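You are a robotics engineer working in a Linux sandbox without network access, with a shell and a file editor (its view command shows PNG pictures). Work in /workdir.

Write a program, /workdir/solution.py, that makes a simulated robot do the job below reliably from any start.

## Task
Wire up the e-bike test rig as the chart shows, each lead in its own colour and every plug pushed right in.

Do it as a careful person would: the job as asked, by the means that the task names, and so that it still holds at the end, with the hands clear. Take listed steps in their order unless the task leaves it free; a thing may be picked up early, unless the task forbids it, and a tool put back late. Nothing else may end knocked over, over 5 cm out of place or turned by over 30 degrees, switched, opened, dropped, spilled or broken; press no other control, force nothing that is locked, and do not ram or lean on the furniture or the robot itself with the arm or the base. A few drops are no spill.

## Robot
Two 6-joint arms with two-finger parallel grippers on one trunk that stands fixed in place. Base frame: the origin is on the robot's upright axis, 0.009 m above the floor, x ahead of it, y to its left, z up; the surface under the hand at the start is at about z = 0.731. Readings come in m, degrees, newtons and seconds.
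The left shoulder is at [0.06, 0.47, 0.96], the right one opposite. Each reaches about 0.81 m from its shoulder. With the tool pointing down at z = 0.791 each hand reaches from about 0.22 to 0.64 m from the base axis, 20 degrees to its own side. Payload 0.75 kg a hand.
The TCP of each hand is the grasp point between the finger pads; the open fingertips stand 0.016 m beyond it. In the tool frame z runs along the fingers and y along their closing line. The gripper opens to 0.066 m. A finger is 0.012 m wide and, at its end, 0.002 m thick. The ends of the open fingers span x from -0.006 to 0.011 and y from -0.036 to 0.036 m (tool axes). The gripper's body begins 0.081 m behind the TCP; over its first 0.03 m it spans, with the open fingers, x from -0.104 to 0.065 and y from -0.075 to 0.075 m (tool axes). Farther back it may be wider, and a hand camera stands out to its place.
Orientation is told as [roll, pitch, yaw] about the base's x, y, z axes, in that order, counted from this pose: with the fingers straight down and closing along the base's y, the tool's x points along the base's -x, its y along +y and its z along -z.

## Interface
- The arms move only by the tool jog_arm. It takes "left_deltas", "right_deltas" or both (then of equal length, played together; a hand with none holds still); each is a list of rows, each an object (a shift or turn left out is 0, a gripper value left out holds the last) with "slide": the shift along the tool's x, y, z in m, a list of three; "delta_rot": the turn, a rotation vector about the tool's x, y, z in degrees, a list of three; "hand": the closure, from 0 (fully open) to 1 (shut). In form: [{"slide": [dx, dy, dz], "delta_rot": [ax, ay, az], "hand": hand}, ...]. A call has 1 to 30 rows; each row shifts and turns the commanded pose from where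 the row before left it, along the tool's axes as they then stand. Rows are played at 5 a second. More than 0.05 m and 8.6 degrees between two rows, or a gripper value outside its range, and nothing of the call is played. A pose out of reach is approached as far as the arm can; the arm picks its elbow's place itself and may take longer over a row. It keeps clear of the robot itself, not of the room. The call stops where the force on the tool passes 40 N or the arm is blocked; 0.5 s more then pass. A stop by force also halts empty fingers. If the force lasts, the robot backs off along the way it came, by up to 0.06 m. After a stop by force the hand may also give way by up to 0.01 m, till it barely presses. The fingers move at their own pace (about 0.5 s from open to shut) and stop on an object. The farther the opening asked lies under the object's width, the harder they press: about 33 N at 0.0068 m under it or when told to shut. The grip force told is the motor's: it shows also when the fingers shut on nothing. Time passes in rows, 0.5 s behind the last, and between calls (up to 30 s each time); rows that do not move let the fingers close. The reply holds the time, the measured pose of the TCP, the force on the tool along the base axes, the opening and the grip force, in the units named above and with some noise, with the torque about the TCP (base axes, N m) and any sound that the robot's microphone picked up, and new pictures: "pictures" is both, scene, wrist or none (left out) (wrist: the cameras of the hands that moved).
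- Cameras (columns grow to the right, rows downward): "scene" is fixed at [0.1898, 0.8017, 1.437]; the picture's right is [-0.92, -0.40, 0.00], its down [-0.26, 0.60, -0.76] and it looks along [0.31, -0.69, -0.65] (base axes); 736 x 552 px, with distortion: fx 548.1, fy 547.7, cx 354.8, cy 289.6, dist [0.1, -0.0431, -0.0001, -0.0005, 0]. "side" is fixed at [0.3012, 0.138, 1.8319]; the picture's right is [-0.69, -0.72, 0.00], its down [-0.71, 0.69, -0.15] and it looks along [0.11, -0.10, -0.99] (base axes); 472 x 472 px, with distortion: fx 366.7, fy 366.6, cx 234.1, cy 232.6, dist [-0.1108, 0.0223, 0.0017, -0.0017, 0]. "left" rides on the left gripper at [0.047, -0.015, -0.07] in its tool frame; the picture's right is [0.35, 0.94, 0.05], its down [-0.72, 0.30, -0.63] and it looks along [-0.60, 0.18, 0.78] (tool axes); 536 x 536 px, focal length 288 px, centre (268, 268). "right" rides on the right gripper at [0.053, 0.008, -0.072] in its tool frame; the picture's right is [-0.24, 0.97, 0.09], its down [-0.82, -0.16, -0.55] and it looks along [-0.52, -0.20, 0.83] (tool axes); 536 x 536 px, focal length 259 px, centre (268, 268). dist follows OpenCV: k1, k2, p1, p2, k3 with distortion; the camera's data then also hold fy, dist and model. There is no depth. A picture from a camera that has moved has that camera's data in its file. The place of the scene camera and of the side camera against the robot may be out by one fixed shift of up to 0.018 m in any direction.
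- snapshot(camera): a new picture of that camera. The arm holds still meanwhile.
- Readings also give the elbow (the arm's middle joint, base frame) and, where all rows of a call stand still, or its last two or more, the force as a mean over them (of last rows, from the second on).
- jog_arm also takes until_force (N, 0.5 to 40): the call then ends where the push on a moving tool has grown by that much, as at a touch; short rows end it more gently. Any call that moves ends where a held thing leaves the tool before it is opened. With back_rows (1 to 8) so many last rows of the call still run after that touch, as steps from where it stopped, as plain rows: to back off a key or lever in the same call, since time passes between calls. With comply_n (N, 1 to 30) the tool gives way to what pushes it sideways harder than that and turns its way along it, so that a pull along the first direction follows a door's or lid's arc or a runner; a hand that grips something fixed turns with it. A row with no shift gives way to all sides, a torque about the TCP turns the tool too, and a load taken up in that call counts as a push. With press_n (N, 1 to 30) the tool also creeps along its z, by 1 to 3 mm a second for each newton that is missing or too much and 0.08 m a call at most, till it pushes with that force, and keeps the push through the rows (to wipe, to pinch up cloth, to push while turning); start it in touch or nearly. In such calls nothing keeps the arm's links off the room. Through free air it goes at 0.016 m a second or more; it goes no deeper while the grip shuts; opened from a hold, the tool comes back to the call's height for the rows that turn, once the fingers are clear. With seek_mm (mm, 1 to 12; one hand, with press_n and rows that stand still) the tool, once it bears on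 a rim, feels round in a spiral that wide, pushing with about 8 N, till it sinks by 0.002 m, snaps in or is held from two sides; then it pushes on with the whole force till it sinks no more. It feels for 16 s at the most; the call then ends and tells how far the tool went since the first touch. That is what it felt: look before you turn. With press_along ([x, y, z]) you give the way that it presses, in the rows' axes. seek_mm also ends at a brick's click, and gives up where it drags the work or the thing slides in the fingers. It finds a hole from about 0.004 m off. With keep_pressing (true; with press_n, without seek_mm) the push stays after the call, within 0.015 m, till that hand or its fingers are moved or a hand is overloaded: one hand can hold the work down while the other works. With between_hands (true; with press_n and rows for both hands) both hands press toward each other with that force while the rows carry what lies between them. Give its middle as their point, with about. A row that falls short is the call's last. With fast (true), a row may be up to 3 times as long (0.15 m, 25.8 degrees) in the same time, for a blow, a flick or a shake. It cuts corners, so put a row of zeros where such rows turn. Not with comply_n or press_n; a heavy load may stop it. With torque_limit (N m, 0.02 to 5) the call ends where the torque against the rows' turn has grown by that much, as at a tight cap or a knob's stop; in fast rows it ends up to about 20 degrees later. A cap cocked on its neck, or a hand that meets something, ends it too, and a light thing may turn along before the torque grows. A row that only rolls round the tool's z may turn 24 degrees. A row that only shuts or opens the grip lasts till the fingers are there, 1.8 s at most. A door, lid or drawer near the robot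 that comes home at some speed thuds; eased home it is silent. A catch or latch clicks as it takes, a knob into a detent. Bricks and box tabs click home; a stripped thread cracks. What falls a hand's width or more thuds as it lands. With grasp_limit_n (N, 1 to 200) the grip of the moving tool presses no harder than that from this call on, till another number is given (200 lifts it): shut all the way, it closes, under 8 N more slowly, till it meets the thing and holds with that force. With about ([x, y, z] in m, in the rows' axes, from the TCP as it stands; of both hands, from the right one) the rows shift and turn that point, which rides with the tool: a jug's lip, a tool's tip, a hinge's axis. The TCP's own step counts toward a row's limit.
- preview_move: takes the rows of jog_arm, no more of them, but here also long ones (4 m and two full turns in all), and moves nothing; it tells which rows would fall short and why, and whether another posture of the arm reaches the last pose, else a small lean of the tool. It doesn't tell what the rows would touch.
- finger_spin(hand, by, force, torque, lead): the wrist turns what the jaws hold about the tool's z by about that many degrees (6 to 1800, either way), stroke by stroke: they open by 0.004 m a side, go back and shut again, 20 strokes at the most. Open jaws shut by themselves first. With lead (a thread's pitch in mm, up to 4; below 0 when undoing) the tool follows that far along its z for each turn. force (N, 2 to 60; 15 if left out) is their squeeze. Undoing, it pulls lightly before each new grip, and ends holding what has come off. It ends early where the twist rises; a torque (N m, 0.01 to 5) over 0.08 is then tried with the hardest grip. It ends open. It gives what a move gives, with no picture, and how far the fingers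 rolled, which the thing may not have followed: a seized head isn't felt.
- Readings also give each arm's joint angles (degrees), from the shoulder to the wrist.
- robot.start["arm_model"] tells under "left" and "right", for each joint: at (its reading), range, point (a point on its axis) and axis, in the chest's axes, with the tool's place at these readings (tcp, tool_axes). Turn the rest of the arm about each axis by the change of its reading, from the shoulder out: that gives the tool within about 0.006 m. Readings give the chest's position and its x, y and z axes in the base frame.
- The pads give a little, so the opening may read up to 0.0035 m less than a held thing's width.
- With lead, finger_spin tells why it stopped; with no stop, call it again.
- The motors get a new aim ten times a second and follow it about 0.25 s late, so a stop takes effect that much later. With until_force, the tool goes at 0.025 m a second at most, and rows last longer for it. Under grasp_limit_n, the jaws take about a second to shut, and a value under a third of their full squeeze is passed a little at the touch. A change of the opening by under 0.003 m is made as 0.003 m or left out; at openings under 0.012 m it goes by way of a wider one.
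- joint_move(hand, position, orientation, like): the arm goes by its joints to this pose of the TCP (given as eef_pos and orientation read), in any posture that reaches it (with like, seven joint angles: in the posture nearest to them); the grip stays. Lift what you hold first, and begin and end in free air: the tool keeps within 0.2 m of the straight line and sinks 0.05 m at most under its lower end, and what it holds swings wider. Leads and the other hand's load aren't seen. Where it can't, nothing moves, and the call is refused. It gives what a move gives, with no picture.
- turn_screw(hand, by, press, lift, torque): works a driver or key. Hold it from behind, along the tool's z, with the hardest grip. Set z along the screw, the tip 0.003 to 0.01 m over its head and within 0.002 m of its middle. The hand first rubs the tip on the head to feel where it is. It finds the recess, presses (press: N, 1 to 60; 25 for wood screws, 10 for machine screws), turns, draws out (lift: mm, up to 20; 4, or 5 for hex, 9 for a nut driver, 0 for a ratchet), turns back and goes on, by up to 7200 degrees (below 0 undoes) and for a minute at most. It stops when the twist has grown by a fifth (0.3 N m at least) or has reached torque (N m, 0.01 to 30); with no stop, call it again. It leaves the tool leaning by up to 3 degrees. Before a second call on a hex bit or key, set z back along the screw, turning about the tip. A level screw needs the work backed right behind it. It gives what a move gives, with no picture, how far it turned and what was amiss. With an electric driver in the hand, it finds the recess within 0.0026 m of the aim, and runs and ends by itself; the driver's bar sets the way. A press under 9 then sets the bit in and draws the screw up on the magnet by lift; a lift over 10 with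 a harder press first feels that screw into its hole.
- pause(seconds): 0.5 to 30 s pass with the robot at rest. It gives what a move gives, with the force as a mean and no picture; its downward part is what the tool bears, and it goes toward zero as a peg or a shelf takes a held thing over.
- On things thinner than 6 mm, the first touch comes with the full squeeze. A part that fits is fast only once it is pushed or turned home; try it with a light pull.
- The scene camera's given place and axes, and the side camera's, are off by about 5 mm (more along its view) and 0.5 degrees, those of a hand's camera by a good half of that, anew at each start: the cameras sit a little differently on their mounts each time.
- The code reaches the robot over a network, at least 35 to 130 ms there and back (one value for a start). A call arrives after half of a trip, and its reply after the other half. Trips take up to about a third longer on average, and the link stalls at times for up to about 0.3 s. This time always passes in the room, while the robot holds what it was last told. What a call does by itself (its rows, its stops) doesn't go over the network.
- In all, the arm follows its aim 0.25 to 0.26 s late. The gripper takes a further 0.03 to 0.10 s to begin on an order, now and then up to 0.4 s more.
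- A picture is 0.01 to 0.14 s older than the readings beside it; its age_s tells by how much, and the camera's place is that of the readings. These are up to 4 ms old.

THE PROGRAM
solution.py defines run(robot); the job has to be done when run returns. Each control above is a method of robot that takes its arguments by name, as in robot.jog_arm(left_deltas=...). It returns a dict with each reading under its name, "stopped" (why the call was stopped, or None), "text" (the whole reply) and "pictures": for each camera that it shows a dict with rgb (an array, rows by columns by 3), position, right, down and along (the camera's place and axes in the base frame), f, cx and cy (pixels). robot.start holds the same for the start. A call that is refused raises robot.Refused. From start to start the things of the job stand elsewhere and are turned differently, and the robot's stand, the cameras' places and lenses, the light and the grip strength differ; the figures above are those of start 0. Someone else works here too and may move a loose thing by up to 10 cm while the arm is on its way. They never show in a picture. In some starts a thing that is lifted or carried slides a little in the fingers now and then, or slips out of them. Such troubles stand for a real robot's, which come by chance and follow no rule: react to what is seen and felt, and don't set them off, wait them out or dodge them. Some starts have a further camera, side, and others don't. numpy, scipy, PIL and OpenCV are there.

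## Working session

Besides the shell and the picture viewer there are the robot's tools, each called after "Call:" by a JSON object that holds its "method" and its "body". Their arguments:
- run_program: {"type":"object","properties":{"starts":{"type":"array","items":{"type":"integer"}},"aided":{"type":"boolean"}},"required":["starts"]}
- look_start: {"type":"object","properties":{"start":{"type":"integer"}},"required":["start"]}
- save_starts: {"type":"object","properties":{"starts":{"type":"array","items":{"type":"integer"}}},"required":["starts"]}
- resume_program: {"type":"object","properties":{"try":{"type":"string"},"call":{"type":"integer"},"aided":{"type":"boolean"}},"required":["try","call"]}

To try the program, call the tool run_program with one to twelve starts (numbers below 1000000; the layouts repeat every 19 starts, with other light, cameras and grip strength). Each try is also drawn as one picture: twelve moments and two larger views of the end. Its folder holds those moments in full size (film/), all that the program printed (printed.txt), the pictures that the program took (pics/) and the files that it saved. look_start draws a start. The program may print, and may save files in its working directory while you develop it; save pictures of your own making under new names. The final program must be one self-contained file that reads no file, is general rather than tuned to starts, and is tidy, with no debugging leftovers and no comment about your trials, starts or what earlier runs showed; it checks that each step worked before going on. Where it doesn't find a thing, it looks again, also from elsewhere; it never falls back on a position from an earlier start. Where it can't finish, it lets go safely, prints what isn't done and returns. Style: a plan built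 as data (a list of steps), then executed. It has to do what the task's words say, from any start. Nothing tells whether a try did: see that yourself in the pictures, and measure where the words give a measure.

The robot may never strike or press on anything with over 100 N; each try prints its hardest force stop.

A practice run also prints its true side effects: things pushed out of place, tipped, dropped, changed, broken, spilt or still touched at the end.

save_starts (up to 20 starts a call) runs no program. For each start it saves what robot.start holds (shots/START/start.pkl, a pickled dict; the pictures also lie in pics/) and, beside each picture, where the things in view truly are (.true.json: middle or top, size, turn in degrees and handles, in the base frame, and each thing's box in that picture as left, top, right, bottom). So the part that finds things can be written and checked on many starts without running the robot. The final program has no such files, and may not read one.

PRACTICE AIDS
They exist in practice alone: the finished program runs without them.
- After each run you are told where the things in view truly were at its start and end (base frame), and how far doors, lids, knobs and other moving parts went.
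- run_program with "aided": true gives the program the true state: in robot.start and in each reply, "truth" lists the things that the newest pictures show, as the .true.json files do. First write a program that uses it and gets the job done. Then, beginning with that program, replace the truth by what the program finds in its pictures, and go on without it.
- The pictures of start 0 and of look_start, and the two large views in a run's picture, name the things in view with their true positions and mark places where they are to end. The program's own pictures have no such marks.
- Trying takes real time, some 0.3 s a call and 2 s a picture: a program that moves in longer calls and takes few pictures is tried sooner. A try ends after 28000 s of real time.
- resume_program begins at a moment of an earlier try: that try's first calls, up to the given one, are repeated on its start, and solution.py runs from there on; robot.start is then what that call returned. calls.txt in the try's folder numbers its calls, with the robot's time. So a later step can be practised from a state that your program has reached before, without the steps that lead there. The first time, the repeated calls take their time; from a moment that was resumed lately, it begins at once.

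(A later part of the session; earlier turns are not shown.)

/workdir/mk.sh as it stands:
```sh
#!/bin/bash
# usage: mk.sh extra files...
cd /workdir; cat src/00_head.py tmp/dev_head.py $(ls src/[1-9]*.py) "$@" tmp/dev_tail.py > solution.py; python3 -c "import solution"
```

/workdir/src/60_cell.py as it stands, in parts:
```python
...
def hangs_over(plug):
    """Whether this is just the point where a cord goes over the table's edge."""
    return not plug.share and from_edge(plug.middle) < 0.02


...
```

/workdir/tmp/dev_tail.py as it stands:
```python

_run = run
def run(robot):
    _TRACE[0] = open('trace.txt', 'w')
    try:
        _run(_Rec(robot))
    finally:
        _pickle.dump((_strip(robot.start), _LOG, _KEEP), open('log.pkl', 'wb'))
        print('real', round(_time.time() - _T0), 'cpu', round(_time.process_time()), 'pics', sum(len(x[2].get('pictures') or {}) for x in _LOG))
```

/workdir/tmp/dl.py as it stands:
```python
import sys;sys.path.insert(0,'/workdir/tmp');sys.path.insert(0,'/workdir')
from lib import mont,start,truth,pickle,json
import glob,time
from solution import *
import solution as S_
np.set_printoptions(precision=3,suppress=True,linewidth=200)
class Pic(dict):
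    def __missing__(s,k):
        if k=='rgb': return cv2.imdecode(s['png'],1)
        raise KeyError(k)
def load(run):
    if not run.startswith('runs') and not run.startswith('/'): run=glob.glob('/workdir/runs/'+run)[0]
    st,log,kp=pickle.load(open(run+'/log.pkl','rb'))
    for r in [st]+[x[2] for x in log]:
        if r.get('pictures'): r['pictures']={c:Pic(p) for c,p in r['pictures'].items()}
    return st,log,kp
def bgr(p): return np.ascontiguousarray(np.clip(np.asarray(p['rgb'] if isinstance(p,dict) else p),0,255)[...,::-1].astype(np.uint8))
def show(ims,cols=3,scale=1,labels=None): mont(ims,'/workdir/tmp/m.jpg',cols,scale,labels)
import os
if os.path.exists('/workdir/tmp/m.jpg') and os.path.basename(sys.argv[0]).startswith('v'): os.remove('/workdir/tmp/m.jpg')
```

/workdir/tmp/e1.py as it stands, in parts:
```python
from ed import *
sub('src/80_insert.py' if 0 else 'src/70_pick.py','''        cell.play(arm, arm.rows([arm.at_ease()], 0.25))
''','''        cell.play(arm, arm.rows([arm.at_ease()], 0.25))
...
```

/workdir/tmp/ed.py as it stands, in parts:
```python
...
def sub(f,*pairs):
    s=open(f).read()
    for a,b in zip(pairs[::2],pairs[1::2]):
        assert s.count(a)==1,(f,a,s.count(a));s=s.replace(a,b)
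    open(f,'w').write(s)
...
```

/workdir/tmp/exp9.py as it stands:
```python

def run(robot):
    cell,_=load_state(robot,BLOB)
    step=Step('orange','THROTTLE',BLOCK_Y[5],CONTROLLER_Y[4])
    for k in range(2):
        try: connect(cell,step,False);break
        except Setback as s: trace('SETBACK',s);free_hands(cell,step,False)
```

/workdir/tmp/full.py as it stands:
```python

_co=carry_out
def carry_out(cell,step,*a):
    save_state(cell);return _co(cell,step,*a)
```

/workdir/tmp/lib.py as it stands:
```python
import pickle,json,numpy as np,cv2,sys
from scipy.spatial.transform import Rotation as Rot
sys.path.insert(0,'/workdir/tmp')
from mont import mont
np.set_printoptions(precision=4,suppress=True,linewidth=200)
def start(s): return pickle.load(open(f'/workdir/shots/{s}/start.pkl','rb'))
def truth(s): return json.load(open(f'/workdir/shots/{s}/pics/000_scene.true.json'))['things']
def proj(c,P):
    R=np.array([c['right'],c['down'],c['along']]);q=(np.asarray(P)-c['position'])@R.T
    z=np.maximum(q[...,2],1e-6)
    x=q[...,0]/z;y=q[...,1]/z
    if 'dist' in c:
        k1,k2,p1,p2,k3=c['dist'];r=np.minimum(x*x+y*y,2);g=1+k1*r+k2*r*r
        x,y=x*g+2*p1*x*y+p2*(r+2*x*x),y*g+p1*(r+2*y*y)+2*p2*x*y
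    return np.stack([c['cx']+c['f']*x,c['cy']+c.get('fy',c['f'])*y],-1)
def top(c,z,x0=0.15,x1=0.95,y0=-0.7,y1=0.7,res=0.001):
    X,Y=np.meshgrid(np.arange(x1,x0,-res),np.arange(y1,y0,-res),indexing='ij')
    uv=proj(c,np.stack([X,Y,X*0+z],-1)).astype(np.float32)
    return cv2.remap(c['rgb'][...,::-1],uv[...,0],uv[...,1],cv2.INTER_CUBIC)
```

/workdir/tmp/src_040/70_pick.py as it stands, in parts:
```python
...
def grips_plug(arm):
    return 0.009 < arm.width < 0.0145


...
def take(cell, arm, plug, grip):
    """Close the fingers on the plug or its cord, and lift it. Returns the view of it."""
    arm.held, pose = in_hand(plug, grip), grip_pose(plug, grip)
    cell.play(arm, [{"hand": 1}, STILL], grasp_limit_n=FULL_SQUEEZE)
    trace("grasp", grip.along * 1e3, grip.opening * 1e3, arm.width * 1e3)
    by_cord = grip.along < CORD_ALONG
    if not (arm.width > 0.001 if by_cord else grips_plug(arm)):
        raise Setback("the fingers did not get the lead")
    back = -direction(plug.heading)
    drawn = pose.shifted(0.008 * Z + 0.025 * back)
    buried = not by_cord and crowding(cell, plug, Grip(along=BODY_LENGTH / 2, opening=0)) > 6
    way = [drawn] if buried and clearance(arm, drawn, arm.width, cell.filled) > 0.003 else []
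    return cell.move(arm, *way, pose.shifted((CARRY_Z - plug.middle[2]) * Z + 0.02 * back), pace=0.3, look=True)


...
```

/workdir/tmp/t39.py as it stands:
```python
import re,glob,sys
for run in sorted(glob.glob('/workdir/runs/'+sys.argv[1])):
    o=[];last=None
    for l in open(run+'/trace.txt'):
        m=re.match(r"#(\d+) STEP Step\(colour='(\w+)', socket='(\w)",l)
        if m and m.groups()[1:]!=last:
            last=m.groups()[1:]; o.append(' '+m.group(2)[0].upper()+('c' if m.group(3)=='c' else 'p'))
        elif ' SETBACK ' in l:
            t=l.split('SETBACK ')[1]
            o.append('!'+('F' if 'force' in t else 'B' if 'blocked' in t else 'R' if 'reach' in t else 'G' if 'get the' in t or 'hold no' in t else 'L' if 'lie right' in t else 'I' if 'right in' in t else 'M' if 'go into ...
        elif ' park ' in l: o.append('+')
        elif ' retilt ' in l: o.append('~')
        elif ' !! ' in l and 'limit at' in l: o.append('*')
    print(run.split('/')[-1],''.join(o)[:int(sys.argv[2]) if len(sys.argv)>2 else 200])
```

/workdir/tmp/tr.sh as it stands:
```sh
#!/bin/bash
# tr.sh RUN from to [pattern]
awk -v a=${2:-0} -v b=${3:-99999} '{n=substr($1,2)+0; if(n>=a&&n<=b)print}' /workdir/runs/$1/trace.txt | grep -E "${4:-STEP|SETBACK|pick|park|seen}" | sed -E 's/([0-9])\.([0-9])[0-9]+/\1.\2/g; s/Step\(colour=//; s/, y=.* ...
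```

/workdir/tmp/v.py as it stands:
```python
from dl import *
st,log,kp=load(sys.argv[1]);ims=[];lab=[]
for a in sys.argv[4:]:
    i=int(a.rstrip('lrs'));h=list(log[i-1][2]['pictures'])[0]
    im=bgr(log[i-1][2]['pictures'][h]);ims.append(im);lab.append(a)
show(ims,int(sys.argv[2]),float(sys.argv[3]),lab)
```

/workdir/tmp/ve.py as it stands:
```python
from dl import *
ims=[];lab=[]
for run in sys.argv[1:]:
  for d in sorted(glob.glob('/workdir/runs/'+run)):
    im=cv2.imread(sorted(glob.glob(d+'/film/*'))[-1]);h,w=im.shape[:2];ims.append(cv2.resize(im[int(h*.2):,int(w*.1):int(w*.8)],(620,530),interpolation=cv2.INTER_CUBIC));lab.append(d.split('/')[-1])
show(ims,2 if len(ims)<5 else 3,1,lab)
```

View /workdir/tmp/m.jpg

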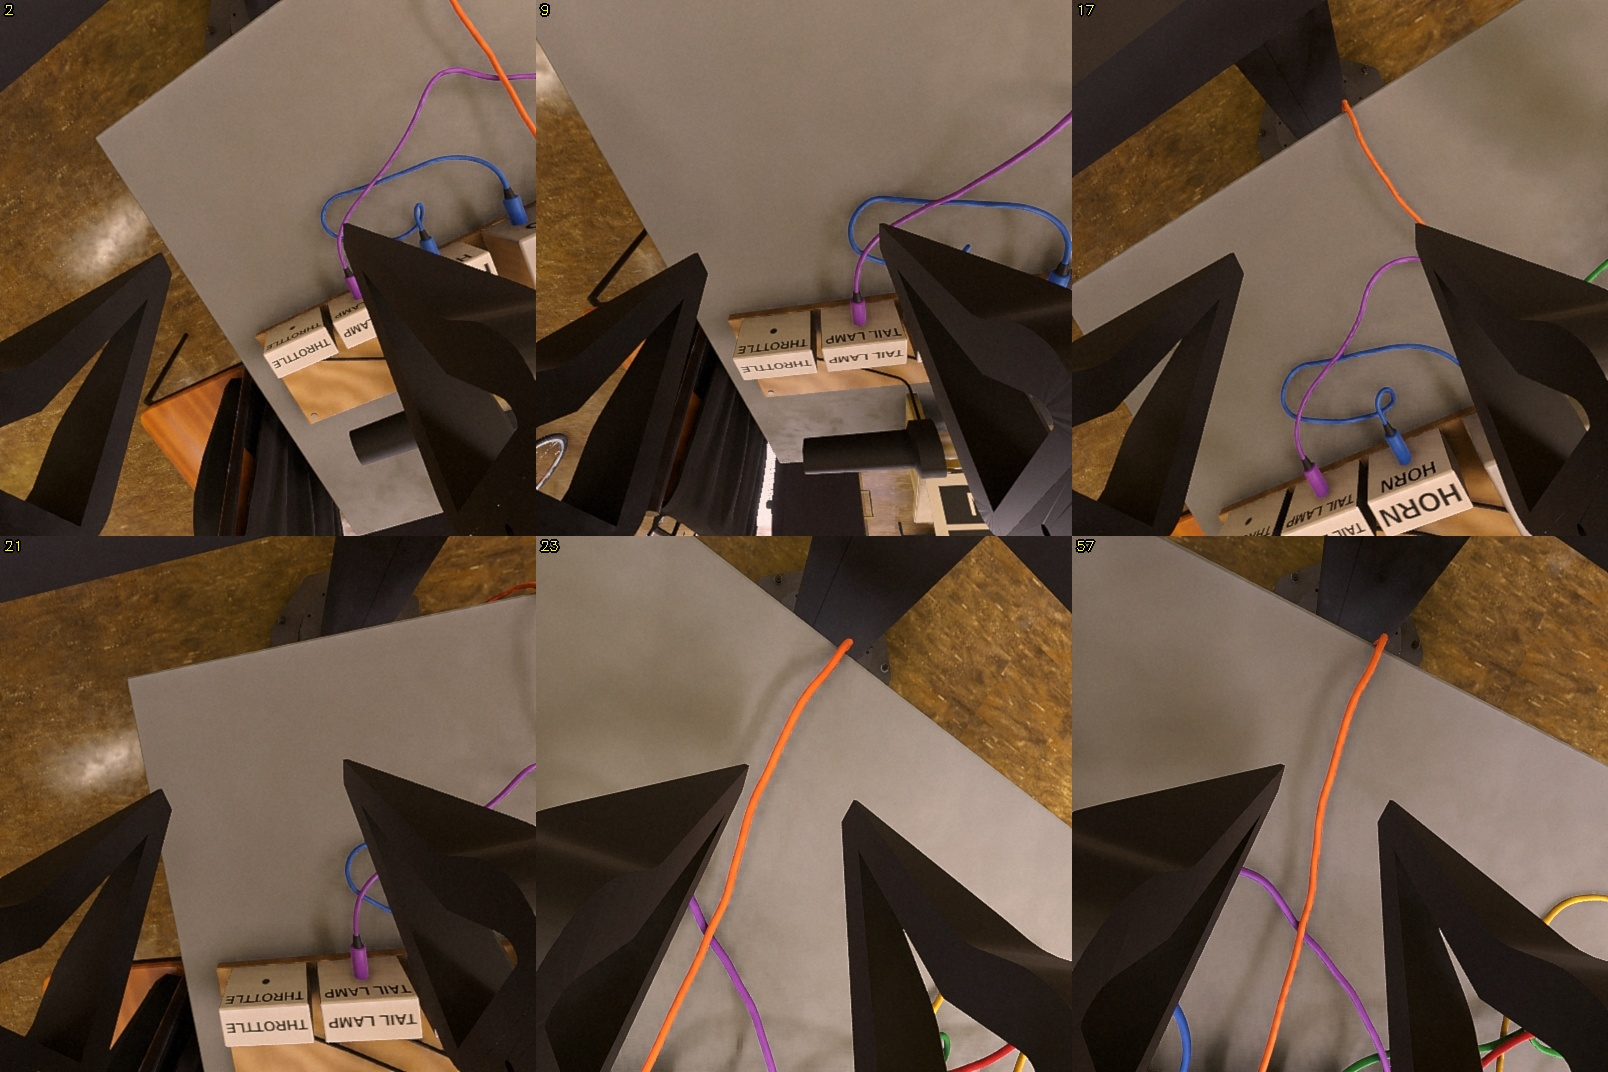

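```bash
cd /workdir/tmp; cat ../runs/03[4-9]*/trace.txt ../runs/04*/trace.txt | grep ' grasp ' | awk '$3<-20{printf "%.1f\n",$5}' | sort -n | uniq -c | paste -s | head; cat ../runs/03[4-9]*/trace.txt ../runs/04*/trace.txt | grep ' grasp ' | awk '$3>-20 && $5<8{printf "%.1f\n",$5}' | sort -n | uniq -c | paste -s; python3 v.py 045_start1025 2 1 32 33 | head; python3 - <<'E'
from dl import *
st,log,kp=load('045_start1025')
print(log[27][2]['text'])
E
```

```text
     27 0.0	      8 0.2	      1 0.4	      4 1.2	      1 1.6	      1 1.8	      2 2.0	      1 2.2	      1 2.3	      2 2.4	      2 2.5	      1 4.0	      1 7.6
     20 0.0	      1 0.6	      1 1.8	      1 2.0	      2 2.2	      1 2.4	      3 2.8	      1 3.0	      1 3.7	      1 3.9	      1 5.0
time: 799.5
left_eef_pos: [0.3044, 0.0181, 0.753]
left_orientation: [0.9, 27.0, 8.0]
left_contact_force: [2.1, -1.3, 9.7]
left_mean force: [0.37, 0.92, 9.78]
left_wrist_torque: [0.08, 0.06, 0.0]
left_width: 0.0
left_finger_force: 33.2
left_joint angles: [52.9, 58.5, 0.0, 58.3, 23.3, 78.9, 52.9]
left_elbow: [0.2331, 0.2411, 1.066]
right_eef_pos: [0.3591, -0.4293, 0.9833]
right_orientation: [-0.1, -0.5, 0.0]
right_contact_force: [3.9, -0.1, 1.5]
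right_mean force: [3.48, 0.57, 0.63]
right_wrist_torque: [0.02, 0.16, 0.0]
right_width: 0.066
right_finger_force: 0.0
right_joint angles: [7.9, -9.0, 0.0, 115.0, -0.2, 73.6, 7.9]
right_elbow: [0.0722, -0.4679, 1.2658]
left joints allow a turn about the tool's z of: [220.0, -120.0]
chest position: [-0.0002, -0.0, 0.96]
chest axes: [[1.0, 0.0, 0.0001], [0.0, 1.0, 0.0], [-0.0001, 0.0, 1.0]]
```

```bash
cd /workdir/tmp; python3 - <<'E'
from ed import *
sub('src/70_pick.py','if not (arm.width > 0.001 if by_cord else grips_plug(arm)):','if not (arm.width > 0.001 or hangs_over(plug) if by_cord else grips_plug(arm)):')
E
cd ..; ./mk.sh tmp/blob.py tmp/exp9.py
```

```text
(no output)
```

Call:
{"method": "resume_program", "body": {"try": "040_start1025", "call": 510}}

```text
start 1025: the program ran to its end; ended at 989 s after 124 calls; force stops 0; side effects: none; picture: runs/046_start1025/film.png
truly, at the start (base frame, m): yellow lead middle [0.361, 0.085, 0.742]; yellow plug middle [0.395, 0.203, 0.743], turned 151.0 degrees; yellow plug middle [0.438, 0.181, 0.743], turned 152.0 degrees; red lead middle [0.35, -0.053, 0.74]; red plug middle [0.293, -0.164, 0.743], turned -16.0 degrees; red plug middle [0.339, -0.178, 0.743], turned 163.0 degrees; purple lead middle [0.381, -0.166, 0.74]; purple plug middle [0.357, -0.292, 0.743], turned 12.0 degrees; purple plug middle [0.404, -0.282, 0.743], turned -168.0 degrees; green lead middle [0.407, 0.278, 0.74]; green plug middle [0.423, 0.387, 0.743], turned -176.0 degrees; green plug middle [0.47, 0.39, 0.743], turned 4.0 degrees; orange lead middle [0.27, -0.049, 0.74]; orange plug middle [0.273, 0.076, 0.743], turned -12.0 degrees; orange plug middle [0.32, 0.065, 0.743], turned 164.0 degrees; blue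 lead middle [0.36, 0.344, 0.74]
truly, at the end (base frame, m): yellow lead middle [0.407, 0.244, 0.75]; yellow plug middle [0.525, 0.287, 0.771], turned -88.0 degrees; yellow plug middle [0.526, 0.202, 0.771], turned 65.0 degrees; red lead middle [0.431, 0.309, 0.757]; red plug middle [0.526, 0.162, 0.771], turned 87.0 degrees; red plug middle [0.524, 0.457, 0.771], turned -79.0 degrees; purple lead middle [0.435, -0.021, 0.76]; purple plug middle [0.525, 0.122, 0.771], turned -94.0 degrees; purple plug middle [0.528, -0.168, 0.771], turned -99.0 degrees; green lead middle [0.454, 0.225, 0.761]; green plug middle [0.526, 0.082, 0.771], turned 108.0 degrees; green plug middle [0.525, 0.372, 0.771], turned 57.0 degrees; orange lead middle [0.451, -0.105, 0.767]; orange plug middle [0.528, -0.253, 0.771], turned -90.0 degrees; orange plug middle [0.526, 0.042, 0.771], turned -43.0 degrees; blue lead middle [0.471, -0.09, 0.754]
real 295 cpu 24 pics 44
```

```bash
cd /workdir/tmp; ./tr.sh ../runs/046_start1025 0 560 'STEP|pick|SETB|grasp|haul|park|!!' 190 40; cd ..; ./mk.sh tmp/full.py; cp -r src tmp/src_047
```

```text
#21 pick 18.2 left [-283.3 -85.9 -28.5] 157.4 [25.0 0.0 -40.0] False [-49.4 49.8 60.5 -24.0 82.0 -61.9]
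#28 grasp -40.0 55.0 0.0
#29 haul Choice(cost=np.float64(4.2), q=array([-0.7 ,  0.9,  0.7,  0.2,  1.8,
#32 park 4.8 [-140.0 -300.0 -28.5] -72.9 [-55.6 33.4 91.8 -14.1 32.8 -153.4]
#60 pick 13.2 right [-235.6 -101.4 -28.5] -149.4 [12.0 -9.0 2.0] True [57.8 59.1 40.1 7.6 88.5 26.1]
#61 pick 20.1 left [-283.2 -105.4 -28.5] 163.6 [25.0 0.0 -40.0] False [-50.8 55.0 50.3 -23.7 86.8 -63.4]
#68 grasp -40.0 55.0 0.0
#69 haul Choice(cost=np.float64(4.5), q=array([-0.7 ,  0.9 ,  0.7,  0.2,  1.8,
#73 park 4.7 [-140.0 -300.0 -28.5] -72.9 [-55.8 34.1 90.4 -13.8 33.4 -154.0]
#85 pick 4.6 right [-242.8 24.6 -27.4] 98.7 [25.0 0.0 -3.0] True [63.4 48.7 62.8 14.0 50.2 135.6]
#91 grasp -3.0 30.0 11.3
```

Call:
{"method": "run_program", "body": {"starts": [1038,1034,1050,1059,731004,1022,1025,2002]}}

```text
start 1038: the program ran to its end; ended at 871 s after 613 calls; force stops 0; side effects: none; picture: runs/047_start1038/film.png
truly, at the start (base frame, m): yellow lead middle [0.473, 0.423, 0.754]; yellow plug middle [0.395, 0.522, 0.755], turned -147.0 degrees; yellow plug middle [0.437, 0.54, 0.755], turned -150.0 degrees; red lead middle [0.481, 0.259, 0.754]; red plug middle [0.549, 0.149, 0.755], turned 42.0 degrees; red plug middle [0.577, 0.187, 0.756], turned 33.0 degrees; purple lead middle [0.451, 0.337, 0.754]; purple plug middle [0.568, 0.285, 0.756], turned 69.0 degrees; purple plug middle [0.572, 0.335, 0.756], turned 32.0 degrees; green lead middle [0.141, 0.621, 0.752]; green plug middle [0.042, 0.697, 0.756], turned 43.0 degrees; green plug middle [0.078, 0.729, 0.756], turned 42.0 degrees; orange lead middle [0.476, 0.315, 0.753]; orange plug middle [0.372, 0.397, 0.756], turned -96.0 degrees; orange plug middle [0.434, 0.429, 0.756], turned 37.0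 degrees; blue lead middle [0.216, 0.663, 0.752]
truly, at the end (base frame, m): yellow lead middle [0.362, 0.576, 0.764]; yellow plug middle [0.38, 0.704, 0.783], turned 134.0 degrees; yellow plug middle [0.436, 0.641, 0.783], turned 125.0 degrees; red lead middle [0.332, 0.691, 0.797]; red plug middle [0.267, 0.832, 0.783], turned -49.0 degrees; red plug middle [0.463, 0.611, 0.783], turned 11.0 degrees; purple lead middle [0.512, 0.413, 0.767]; purple plug middle [0.49, 0.58, 0.784], turned -48.0 degrees; purple plug middle [0.682, 0.363, 0.782], turned -49.0 degrees; green lead middle [0.355, 0.613, 0.776]; green plug middle [0.324, 0.768, 0.783], turned -48.0 degrees; green plug middle [0.515, 0.551, 0.783], turned -46.0 degrees; orange lead middle [0.574, 0.348, 0.784]; orange plug middle [0.543, 0.521, 0.783], turned 123.0 degrees; orange plug middle [0.738, 0.3, 0.783], turned -49.0 degrees; blue lead middle [0.511, 0.384, 0.767]
12 of 12 plugs are right in.
real 1378 cpu 52 pics 112

start 1034: the program ran to its end; ended at 938 s after 567 calls; force stops 0; side effects: none; picture: runs/047_start1034/film.png
truly, at the start (base frame, m): yellow lead middle [0.407, -0.615, 0.751]; yellow plug middle [0.434, -0.509, 0.753], turned 171.0 degrees; yellow plug middle [0.482, -0.511, 0.753], turned 177.0 degrees; red lead middle [0.121, -0.624, 0.75]; red plug middle [0.043, -0.722, 0.753], turned 152.0 degrees; red plug middle [0.086, -0.744, 0.753], turned 152.0 degrees; purple lead middle [0.352, -0.676, 0.75]; purple plug middle [0.259, -0.76, 0.753], turned -36.0 degrees; purple plug middle [0.297, -0.789, 0.753], turned 143.0 degrees; green lead middle [0.41, -0.331, 0.75]; green plug middle [0.482, -0.229, 0.753], turned -45.0 degrees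; green plug middle [0.516, -0.263, 0.753], turned -46.0 degrees; orange lead middle [0.259, -0.599, 0.75]; orange plug middle [0.256, -0.474, 0.753], turned -9.0 degrees; orange plug middle [0.304, -0.483, 0.753], turned 170.0 degrees; blue lead middle [0.616, -0.385, 0.75]
truly, at the end (base frame, m): yellow lead middle [0.47, -0.433, 0.76]; yellow plug middle [0.538, -0.52, 0.781], turned -126.0 degrees; yellow plug middle [0.591, -0.455, 0.781], turned -136.0 degrees; red lead middle [0.12, -0.623, 0.75]; red plug middle [0.043, -0.722, 0.753], turned 152.0 degrees; red plug middle [0.084, -0.743, 0.753], turned 156.0 degrees; purple lead middle [0.321, -0.636, 0.761]; purple plug middle [0.305, -0.807, 0.781], turned -135.0 degrees; purple plug middle [0.487, -0.583, 0.781], turned 106.0 degrees; green lead middle [0.496, -0.455, 0.771]; green plug middle [0.462, -0.614, 0.781], turned -133.0 degrees; green plug middle [0.645, -0.389, 0.781], turned 165.0 degrees; orange lead middle [0.289, -0.714, 0.77]; orange plug middle [0.251, -0.873, 0.781], turned 66.0 degrees; orange plug middle [0.436, -0.645, 0.781], turned -122.0 degrees; blue lead middle [0.305, -0.62, 0.764]
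Not done: red lead to controller 2 (no hand can take the plug where it lies).
Not done: red lead to BRAKE (no hand can take the plug where it lies).
10 of 12 plugs are right in.
real 1198 cpu 99 pics 169

start 1050: the program ran to its end; ended at 807 s after 541 calls; force stops 0; side effects: none; picture: runs/047_start1050/film.png
truly, at the start (base frame, m): yellow lead middle [0.43, 0.58, 0.751]; yellow plug middle [0.325, 0.648, 0.755], turned 47.0 degrees; yellow plug middle [0.358, 0.683, 0.755], turned -134.0 degrees; red lead middle [0.453, 0.27, 0.751]; red plug middle [0.545, 0.186, 0.755], turned 59.0 degrees; red plug middle [0.57, 0.227, 0.755], turned -123.0 degrees; purple lead middle [0.557, 0.437, 0.751]; purple plug middle [0.601, 0.32, 0.755], turned 32.0 degrees; purple plug middle [0.642, 0.345, 0.755], turned -148.0 degrees; green lead middle [0.199, 0.618, 0.751]; green plug middle [0.09, 0.679, 0.755], turned 52.0 degrees; green plug middle [0.121, 0.716, 0.755], turned 50.0 degrees; orange lead middle [0.342, 0.451, 0.751]; orange plug middle [0.223, 0.489, 0.755], turned 62.0 degrees; orange plug middle [0.246, 0.531, 0.755], turned -120.0 degrees; blue lead middle [0.143, 0.714, 0.752]
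truly, at the end (base frame, m): yellow lead middle [0.248, 0.688, 0.768]; yellow plug middle [0.366, 0.699, 0.782], turned 125.0 degrees; yellow plug middle [0.307, 0.76, 0.782], turned 135.0 degrees; red lead middle [0.239, 0.725, 0.775]; red plug middle [0.188, 0.882, 0.782], turned 136.0 degrees; red plug middle [0.394, 0.671, 0.782], turned -42.0 degrees; purple lead middle [0.455, 0.472, 0.763]; purple plug middle [0.625, 0.435, 0.782], turned -54.0 degrees; purple plug middle [0.422, 0.642, 0.782], turned 118.0 degrees; green lead middle [0.294, 0.665, 0.772]; green plug middle [0.449, 0.614, 0.783], turned 155.0 degrees; green plug middle [0.248, 0.82, 0.782], turned -44.0 degrees; orange lead middle [0.523, 0.421, 0.765]; orange plug middle [0.684, 0.374, 0.782], turned 95.0 degrees; orange plug middle [0.478, 0.585, 0.782], turned 125.0 degrees; blue lead middle [0.449, 0.452, 0.765]
12 of 12 plugs are right in.
real 1087 cpu 45 pics 99

start 1059: the program ran to its end; ended at 1359 s after 1231 calls; force stops 1, the hardest at 40 N; side effects: none; picture: runs/047_start1059/film.png
truly, at the start (base frame, m): yellow lead middle [0.417, 0.379, 0.757]; yellow plug middle [0.342, 0.479, 0.757], turned -134.0 degrees; yellow plug middle [0.395, 0.504, 0.756], turned -156.0 degrees; red lead middle [0.415, 0.358, 0.756]; red plug middle [0.445, 0.237, 0.756], turned -152.0 degrees; red plug middle [0.498, 0.262, 0.756], turned -147.0 degrees; purple lead middle [0.473, 0.337, 0.754]; purple plug middle [0.582, 0.267, 0.756], turned -112.0 degrees; purple plug middle [0.599, 0.335, 0.756], turned -104.0 degrees; green lead middle [0.073, 0.619, 0.752]; green plug middle [-0.033, 0.686, 0.756], turned 48.0 degrees; green plug middle [0.0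, 0.721, 0.756], turned 47.0 degrees; orange lead middle [0.324, 0.446, 0.753]; orange plug middle [0.236, 0.535, 0.756], turned -146.0 degrees; orange plug middle [0.276, 0.56, 0.756], turned -146.0 degrees; blue lead middle [0.206, 0.736, 0.752]
truly, at the end (base frame, m): yellow lead middle [0.249, 0.613, 0.775]; yellow plug middle [0.281, 0.721, 0.783], turned -45.0 degrees; yellow plug middle [0.341, 0.661, 0.783], turned 129.0 degrees; red lead middle [0.238, 0.712, 0.778]; red plug middle [0.161, 0.841, 0.783], turned -44.0 degrees; red plug middle [0.369, 0.633, 0.783], turned 116.0 degrees; purple lead middle [0.432, 0.435, 0.77]; purple plug middle [0.398, 0.604, 0.783], turned 132.0 degrees; purple plug middle [0.603, 0.4, 0.783], turned 113.0 degrees; green lead middle [0.181, 0.696, 0.779]; green plug middle [0.335, 0.625, 0.774], turned -72.0 degrees; green plug middle [0.221, 0.781, 0.784], turned -49.0 degrees; orange lead middle [0.509, 0.393, 0.777]; orange plug middle [0.663, 0.34, 0.784], turned -103.0 degrees; orange plug middle [0.455, 0.548, 0.783], turned 74.0 degrees; blue lead middle [0.429, 0.405, 0.763]
Not done: yellow lead to controller 1 (a move was cut short (out of reach)).
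Not done: yellow lead to HEADLAMP (a move was cut short (out of reach)).
Not done: blue lead to controller 6 (a move was cut short (out of reach)).
Not done: blue lead to HORN (a move was cut short (out of reach)).
Not done: red lead to controller 2 (a move was cut short (out of reach)).
Not done: red lead to BRAKE (a move was cut short (out of reach)).
Not done: purple lead to TAIL LAMP (a move was cut short (out of reach)).
Not done: purple lead to controller 3 (a move was cut short (out of reach)).
Not done: orange lead to controller 5 (a move was cut short (out of reach)).
Not done: orange lead to THROTTLE (a move was cut short (out of reach)).
Not done: green lead to DISPLAY (a move was cut short (out of reach)).
Not done: green lead to controller 4 (no loose green plug was found).
0 of 12 plugs are right in.
real 1491 cpu 87 pics 101

start 731004: the program ran to its end; ended at 977 s after 600 calls; force stops 0; side effects: none; picture: runs/047_start731004/film.png
truly, at the start (base frame, m): yellow lead middle [0.456, 0.557, 0.749]; yellow plug middle [0.338, 0.571, 0.752], turned 81.0 degrees; yellow plug middle [0.346, 0.618, 0.752], turned -100.0 degrees; red lead middle [0.379, 0.34, 0.749]; red plug middle [0.488, 0.281, 0.752], turned -108.0 degrees; red plug middle [0.503, 0.327, 0.752], turned -108.0 degrees; purple lead middle [0.525, 0.408, 0.749]; purple plug middle [0.65, 0.361, 0.752], turned 75.0 degrees; purple plug middle [0.641, 0.411, 0.752], turned 75.0 degrees; green lead middle [0.129, 0.576, 0.749]; green plug middle [0.026, 0.646, 0.752], turned -136.0 degrees; green plug middle [0.06, 0.681, 0.752], turned -136.0 degrees; orange lead middle [0.336, 0.478, 0.749]; orange plug middle [0.219, 0.484, 0.752], turned 72.0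 degrees; orange plug middle [0.217, 0.535, 0.753], turned -143.0 degrees; blue lead middle [0.169, 0.784, 0.749]
truly, at the end (base frame, m): yellow lead middle [0.235, 0.652, 0.771]; yellow plug middle [0.321, 0.714, 0.78], turned 136.0 degrees; yellow plug middle [0.255, 0.768, 0.78], turned 141.0 degrees; red lead middle [0.192, 0.732, 0.769]; red plug middle [0.124, 0.876, 0.78], turned 52.0 degrees; red plug middle [0.352, 0.689, 0.78], turned -41.0 degrees; purple lead middle [0.45, 0.516, 0.765]; purple plug middle [0.383, 0.663, 0.781], turned -22.0 degrees; purple plug middle [0.606, 0.479, 0.78], turned 147.0 degrees; green lead middle [0.126, 0.574, 0.749]; green plug middle [0.026, 0.646, 0.753], turned 45.0 degrees; green plug middle [0.059, 0.681, 0.753], turned 45.0 degrees; orange lead middle [0.496, 0.453, 0.767]; orange plug middle [0.445, 0.612, 0.78], turned 138.0 degrees; orange plug middle [0.672, 0.425, 0.781], turned -65.0 degrees; blue lead middle [0.431, 0.468, 0.761]
Not done: green lead to DISPLAY (no hand can take the plug where it lies).
Not done: green lead to controller 4 (no hand can take the plug where it lies).
10 of 12 plugs are right in.
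real 1245 cpu 107 pics 180

start 1022: the program ran to its end; ended at 918 s after 637 calls; force stops 0; side effects: none; picture: runs/047_start1022/film.png
truly, at the start (base frame, m): yellow lead middle [0.485, -0.037, 0.739]; yellow plug middle [0.453, 0.084, 0.743], turned -177.0 degrees; yellow plug middle [0.501, 0.087, 0.743], turned -177.0 degrees; red lead middle [0.291, -0.238, 0.734]; red plug middle [0.346, -0.351, 0.742], turned -145.0 degrees; red plug middle [0.383, -0.32, 0.742], turned -140.0 degrees; purple lead middle [0.434, -0.23, 0.739]; purple plug middle [0.485, -0.345, 0.743], turned 36.0 degrees; purple plug middle [0.524, -0.317, 0.743], turned -145.0 degrees; green lead middle [0.287, 0.231, 0.739]; green plug middle [0.246, 0.349, 0.743], turned 10.0 degrees; green plug middle [0.293, 0.356, 0.743], turned 8.0 degrees; orange lead middle [0.308, -0.09, 0.739]; orange plug middle [0.304, 0.034, 0.743], turned 176.0 degrees; orange plug middle [0.343, 0.028, 0.743], turned 164.0 degrees; blue lead middle [0.439, 0.176, 0.739]
truly, at the end (base frame, m): yellow lead middle [0.418, 0.154, 0.751]; yellow plug middle [0.534, 0.13, 0.77], turned -30.0 degrees; yellow plug middle [0.524, 0.214, 0.77], turned 87.0 degrees; red lead middle [0.429, 0.227, 0.757]; red plug middle [0.503, 0.383, 0.77], turned -83.0 degrees; red plug middle [0.539, 0.09, 0.77], turned -84.0 degrees; purple lead middle [0.47, -0.102, 0.752]; purple plug middle [0.544, 0.05, 0.77], turned -79.0 degrees; purple plug middle [0.579, -0.237, 0.77], turned -112.0 degrees; green lead middle [0.455, 0.144, 0.764]; green plug middle [0.549, 0.011, 0.77], turned -82.0 degrees; green plug middle [0.513, 0.298, 0.771], turned -166.0 degrees; orange lead middle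 [0.478, -0.187, 0.756]; orange plug middle [0.553, -0.029, 0.77], turned 110.0 degrees; orange plug middle [0.589, -0.321, 0.771], turned -104.0 degrees; blue lead middle [0.454, -0.082, 0.751]
12 of 12 plugs are right in.
real 1178 cpu 51 pics 113

start 1025: the program ran to its end; ended at 768 s after 535 calls; force stops 0; side effects: none; picture: runs/047_start1025/film.png
truly, at the start (base frame, m): yellow lead middle [0.361, 0.085, 0.742]; yellow plug middle [0.395, 0.203, 0.743], turned 151.0 degrees; yellow plug middle [0.438, 0.181, 0.743], turned 152.0 degrees; red lead middle [0.35, -0.053, 0.74]; red plug middle [0.293, -0.164, 0.743], turned -16.0 degrees; red plug middle [0.339, -0.178, 0.743], turned 163.0 degrees; purple lead middle [0.381, -0.166, 0.74]; purple plug middle [0.357, -0.292, 0.743], turned 12.0 degrees; purple plug middle [0.404, -0.282, 0.743], turned -168.0 degrees; green lead middle [0.407, 0.278, 0.74]; green plug middle [0.423, 0.387, 0.743], turned -176.0 degrees; green plug middle [0.47, 0.39, 0.743], turned 4.0 degrees; orange lead middle [0.27, -0.049, 0.74]; orange plug middle [0.273, 0.076, 0.743], turned -12.0 degrees; orange plug middle [0.32, 0.065, 0.743], turned 164.0 degrees; blue lead middle [0.36, 0.344, 0.74]
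truly, at the end (base frame, m): yellow lead middle [0.407, 0.244, 0.75]; yellow plug middle [0.525, 0.287, 0.771], turned -88.0 degrees; yellow plug middle [0.526, 0.202, 0.771], turned 28.0 degrees; red lead middle [0.43, 0.308, 0.758]; red plug middle [0.526, 0.162, 0.771], turned 70.0 degrees; red plug middle [0.524, 0.457, 0.772], turned -34.0 degrees; purple lead middle [0.435, -0.021, 0.761]; purple plug middle [0.526, 0.122, 0.771], turned -90.0 degrees; purple plug middle [0.527, -0.168, 0.771], turned -86.0 degrees; green lead middle [0.454, 0.225, 0.762]; green plug middle [0.526, 0.082, 0.771], turned 75.0 degrees; green plug middle [0.525, 0.372, 0.771], turned 90.0 degrees; orange lead middle [0.436, -0.108, 0.763]; orange plug middle [0.528, -0.253, 0.771], turned -89.0 degrees; orange plug middle [0.526, 0.042, 0.771], turned -117.0 degrees; blue lead middle [0.414, -0.046, 0.752]
12 of 12 plugs are right in.
real 1018 cpu 42 pics 99

start 2002: the program ran to its end; ended at 896 s after 599 calls; force stops 0; side effects: none; picture: runs/047_start2002/film.png
truly, at the start (base frame, m): yellow lead middle [0.578, 0.035, 0.753]; yellow plug middle [0.557, 0.159, 0.755], turned -7.0 degrees; yellow plug middle [0.59, 0.156, 0.755], turned 1.0 degrees; red lead middle [0.394, 0.003, 0.751]; red plug middle [0.402, -0.122, 0.755], turned 15.0 degrees; red plug middle [0.449, -0.11, 0.755], turned -166.0 degrees; purple lead middle [0.561, -0.051, 0.753]; purple plug middle [0.535, -0.168, 0.755], turned 3.0 degrees; purple plug middle [0.584, -0.178, 0.755], turned 0.0 degrees; green lead middle [0.386, 0.408, 0.751]; green plug middle [0.376, 0.533, 0.755], turned -5.0 degrees; green plug middle [0.424, 0.528, 0.755], turned -6.0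 degrees; orange lead middle [0.543, 0.152, 0.751]; orange plug middle [0.485, 0.259, 0.755], turned 14.0 degrees; orange plug middle [0.53, 0.279, 0.755], turned -162.0 degrees; blue lead middle [0.478, 0.406, 0.751]
truly, at the end (base frame, m): yellow lead middle [0.5, 0.286, 0.762]; yellow plug middle [0.613, 0.254, 0.782], turned 89.0 degrees; yellow plug middle [0.611, 0.339, 0.782], turned 78.0 degrees; red lead middle [0.541, 0.36, 0.77]; red plug middle [0.607, 0.509, 0.782], turned -86.0 degrees; red plug middle [0.614, 0.215, 0.782], turned 146.0 degrees; purple lead middle [0.544, 0.028, 0.773]; purple plug middle [0.622, -0.115, 0.782], turned -90.0 degrees; purple plug middle [0.615, 0.174, 0.783], turned 141.0 degrees; green lead middle [0.522, 0.275, 0.772]; green plug middle [0.616, 0.135, 0.782], turned -89.0 degrees; green plug middle [0.609, 0.424, 0.782], turned 82.0 degrees; orange lead middle [0.527, -0.056, 0.765]; orange plug middle [0.617, 0.094, 0.782], turned -46.0 degrees; orange plug middle [0.624, -0.2, 0.782], turned 90.0 degrees; blue lead middle [0.501, -0.004, 0.775]
12 of 12 plugs are right in.
real 1216 cpu 61 pics 112
```

```bash
cd /workdir/tmp; python3 t39.py '047*' 200; ./tr.sh ../runs/047_start1059 0 2000 'STEP|pick|SETB|grasp|haul|park|!!|hoist|entry|retilt' 330 400 | grep -A42 -m1 "STEP 'green"; python3 ve.py '047*'
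```

```text
047_start1022  Bc+ Bp+ Yc~ Yp Pp Pc Oc Op Rc Rp Gp!I566 Gc
047_start1025  Bc Bp Yc Yp Gp Gc Rc Rp Pp Pc Oc Op
047_start1034  Yc Yp Pp Pc Oc Op Bc Bp+ Gp Gc Rc!W491!W492!W493!W494!W495!W496!W497 Rp!W498!W499!W500!W501!W502!W503!W504 Rc!W510!W511!W512!W513!W514!W515!W516 Rp!W517!W518!W519!W520!W521!W522!W523 Rc!W529!W530!W53
047_start1038  Yc Yp Pp Pc Bc Bp Gp+ Gc Rc Rp Oc Op
047_start1050  Yc Yp Pp Pc Oc Op Bc Bp Gp Gc Rc Rp
047_start1059  Yc!I74 Yp Bc Bp Rc Rp Pp* Pc Oc Op Gp~ Gc!G563!G573!R580!N595!N610!N625!N640 Yc!R652!R653!R654!R655!R656!R657!R658 Yp!R659!R660!R661!R662!R663!R664!R665 Bc!R666!R667!R668!R669!R670!R671!R672 Bp!R673!
047_start2002  Oc Op Yc Yp Bc Bp+~~ Rc Rp Pp~ Pc~ Gp Gc
047_start731004  Yc Yp Pp Pc Bc Bp Rc Rp+!R350!R359~ Oc+ Op Gp!W520!W521!W522!W523!W524!W525!W526 Gc!W527!W528!W529!W530!W531!W532!W533 Gp!W540!W541!W542!W543!W544!W545!W546 Gc!W547!W548!W549!W550!W551!W552!W553 Gp!W
#504 STEP 'green', 'DISPLAY'
#505 pick 35.3 left [-213.5 385.9 -33.9] 91.2 [0.0 26.0 2.0] True [85.8 10.1 130.4 16.2 62.1 121.8]
#511 grasp 2.0 24.0 11.2
#514 hoist [-167.2 366.5 255.0] [-165.8 360.9 251.1] [136.1 -31.4 160.1 81.1 -69.5 132.6]
#515 hoist [-130.0 366.5 510.0] [-129.8 365.1 506.5] [126.7 -36.0 121.3 81.4 -70.0 132.6]
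#516 hoist [-95.0 0.0 510.0] [-97.3 -1.5 504.4] [50.6 -35.1 121.0 81.4 -70.0 132.8]
#517 hoist [-95.0 0.0 380.0] [-100.3 -1.9 377.1] [50.6 -34.7 140.6 81.6 -70.1 132.2]
#518 retilt 7.1 [-89.0 274.7 -18.2] -28.6 31.0
#527 grasp -3.0 18.0 11.4
#529 entry 1.1 -7.0 [78.6 2.6 144.7 122.5 -23.1 86.0]
#557 STEP 'green', 'controller 4'
#558 pick 27.9 left [-32.3 94.5 -24.4] -84.7 [12.0 0.0 -120.0] False [69.3 4.8 133.1 -19.2 44.6 -70.1]
#563 grasp -120.0 55.0 0.0
#563 SETBACK the fingers did not get the lead
#565 STEP 'green', 'controller 4'
#567 pick 22.2 left [-31.3 82.7 -26.6] -79.2 [25.0 0.0 -120.0] False [77.4 2.7 140.3 -39.2 44.5 -55.5]
#573 grasp -120.0 55.0 0.0
#573 SETBACK the fingers did not get the lead
#575 STEP 'green', 'controller 4'
#577 pick 23.5 left [-36.7 77.0 -28.3] -79.9 [35.0 0.0 -120.0] False [84.6 5.3 142.5 -49.6 50.3 -39.0]
#580 !! 826.6 left hand out of reach, approached as far as the arm can: row 3 (row 3: the arm would meet the robot's body; short by 0.0 m and 0.0 degrees)
#580 SETBACK a move was cut short (out of reach)
#580 STEP 'green', 'controller 4'
#581 !! 827.4 left hand out of reach, approached as far as the arm can: row 1 (row 1: the arm would meet the robot's body; short by 0.0 m and 1.0 degrees)
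#582 !! 828.2 left hand out of reach, approached as far as the arm can: row 1 (row 1: the arm would meet the robot's body; short by 0.0 m and 1.0 degrees)
#583 !! 829.0 left hand out of reach, approached as far as the arm can: row 1 (row 1: the arm would meet the robot's body; short by 0.0 m and 1.0 degrees)
#584 !! 829.9 left hand out of reach, approached as far as the arm can: row 1 (row 1: the arm would meet the robot's body; short by 0.0 m and 1.0 degrees)
#585 !! 830.7 left hand out of reach, approached as far as the arm can: row 1 (row 1: the arm would meet the robot's body; short by 0.0 m and 1.0 degrees)
#586 !! 831.5 left hand out of reach, approached as far as the arm can: row 1 (row 1: the arm would meet the robot's body; short by 0.0 m and 1.0 degrees)
#587 !! 832.3 left hand out of reach, approached as far as the arm can: row 1 (row 1: the arm would meet the robot's body; short by 0.0 m and 1.0 degrees)
#588 !! 833.1 left hand out of reach, approached as far as the arm can: row 1 (row 1: the arm would meet the robot's body; short by 0.0 m and 1.0 degrees)
#589 !! 834.0 left hand out of reach, approached as far as the arm can: row 1 (row 1: the arm would meet the robot's body; short by 0.0 m and 1.0 degrees)
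#590 !! 834.8 left hand out of reach, approached as far as the arm can: row 1 (row 1: the arm would meet the robot's body; short by 0.0 m and 1.0 degrees)
#591 !! 835.6 left hand out of reach, approached as far as the arm can: row 1 (row 1: the arm would meet the robot's body; short by 0.0 m and 1.0 degrees)
#592 !! 836.4 left hand out of reach, approached as far as the arm can: row 1 (row 1: the arm would meet the robot's body; short by 0.0 m and 1.0 degrees)
#593 !! 837.2 left hand out of reach, approached as far as the arm can: row 1 (row 1: the arm would meet the robot's body; short by 0.0 m and 1.0 degrees)
#594 !! 838.1 left hand out of reach, approached as far as the arm can: row 1 (row 1: the arm would meet the robot's body; short by 0.0 m and 1.0 degrees)
#595 !! 838.9 left hand out of reach, approached as far as the arm can: row 1 (row 1: the arm would meet the robot's body; short by 0.0 m and 1.0 degrees)
#595 SETBACK no loose green plug was found
#595 STEP 'green', 'controller 4'
#596 !! 839.7 left hand out of reach, approached as far as the arm can: row 1 (row 1: the arm would meet the robot's body; short by 0.0 m and 1.0 degrees)
#597 !! 840.5 left hand out of reach, approached as far as the arm can: row 1 (row 1: the arm would meet the robot's body; short by 0.0 m and 1.0 degrees)
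#598 !! 841.4 left hand out of reach, approached as far as the arm can: row 1 (row 1: the arm would meet the robot's body; short by 0.0 m and 1.0 degrees)
```

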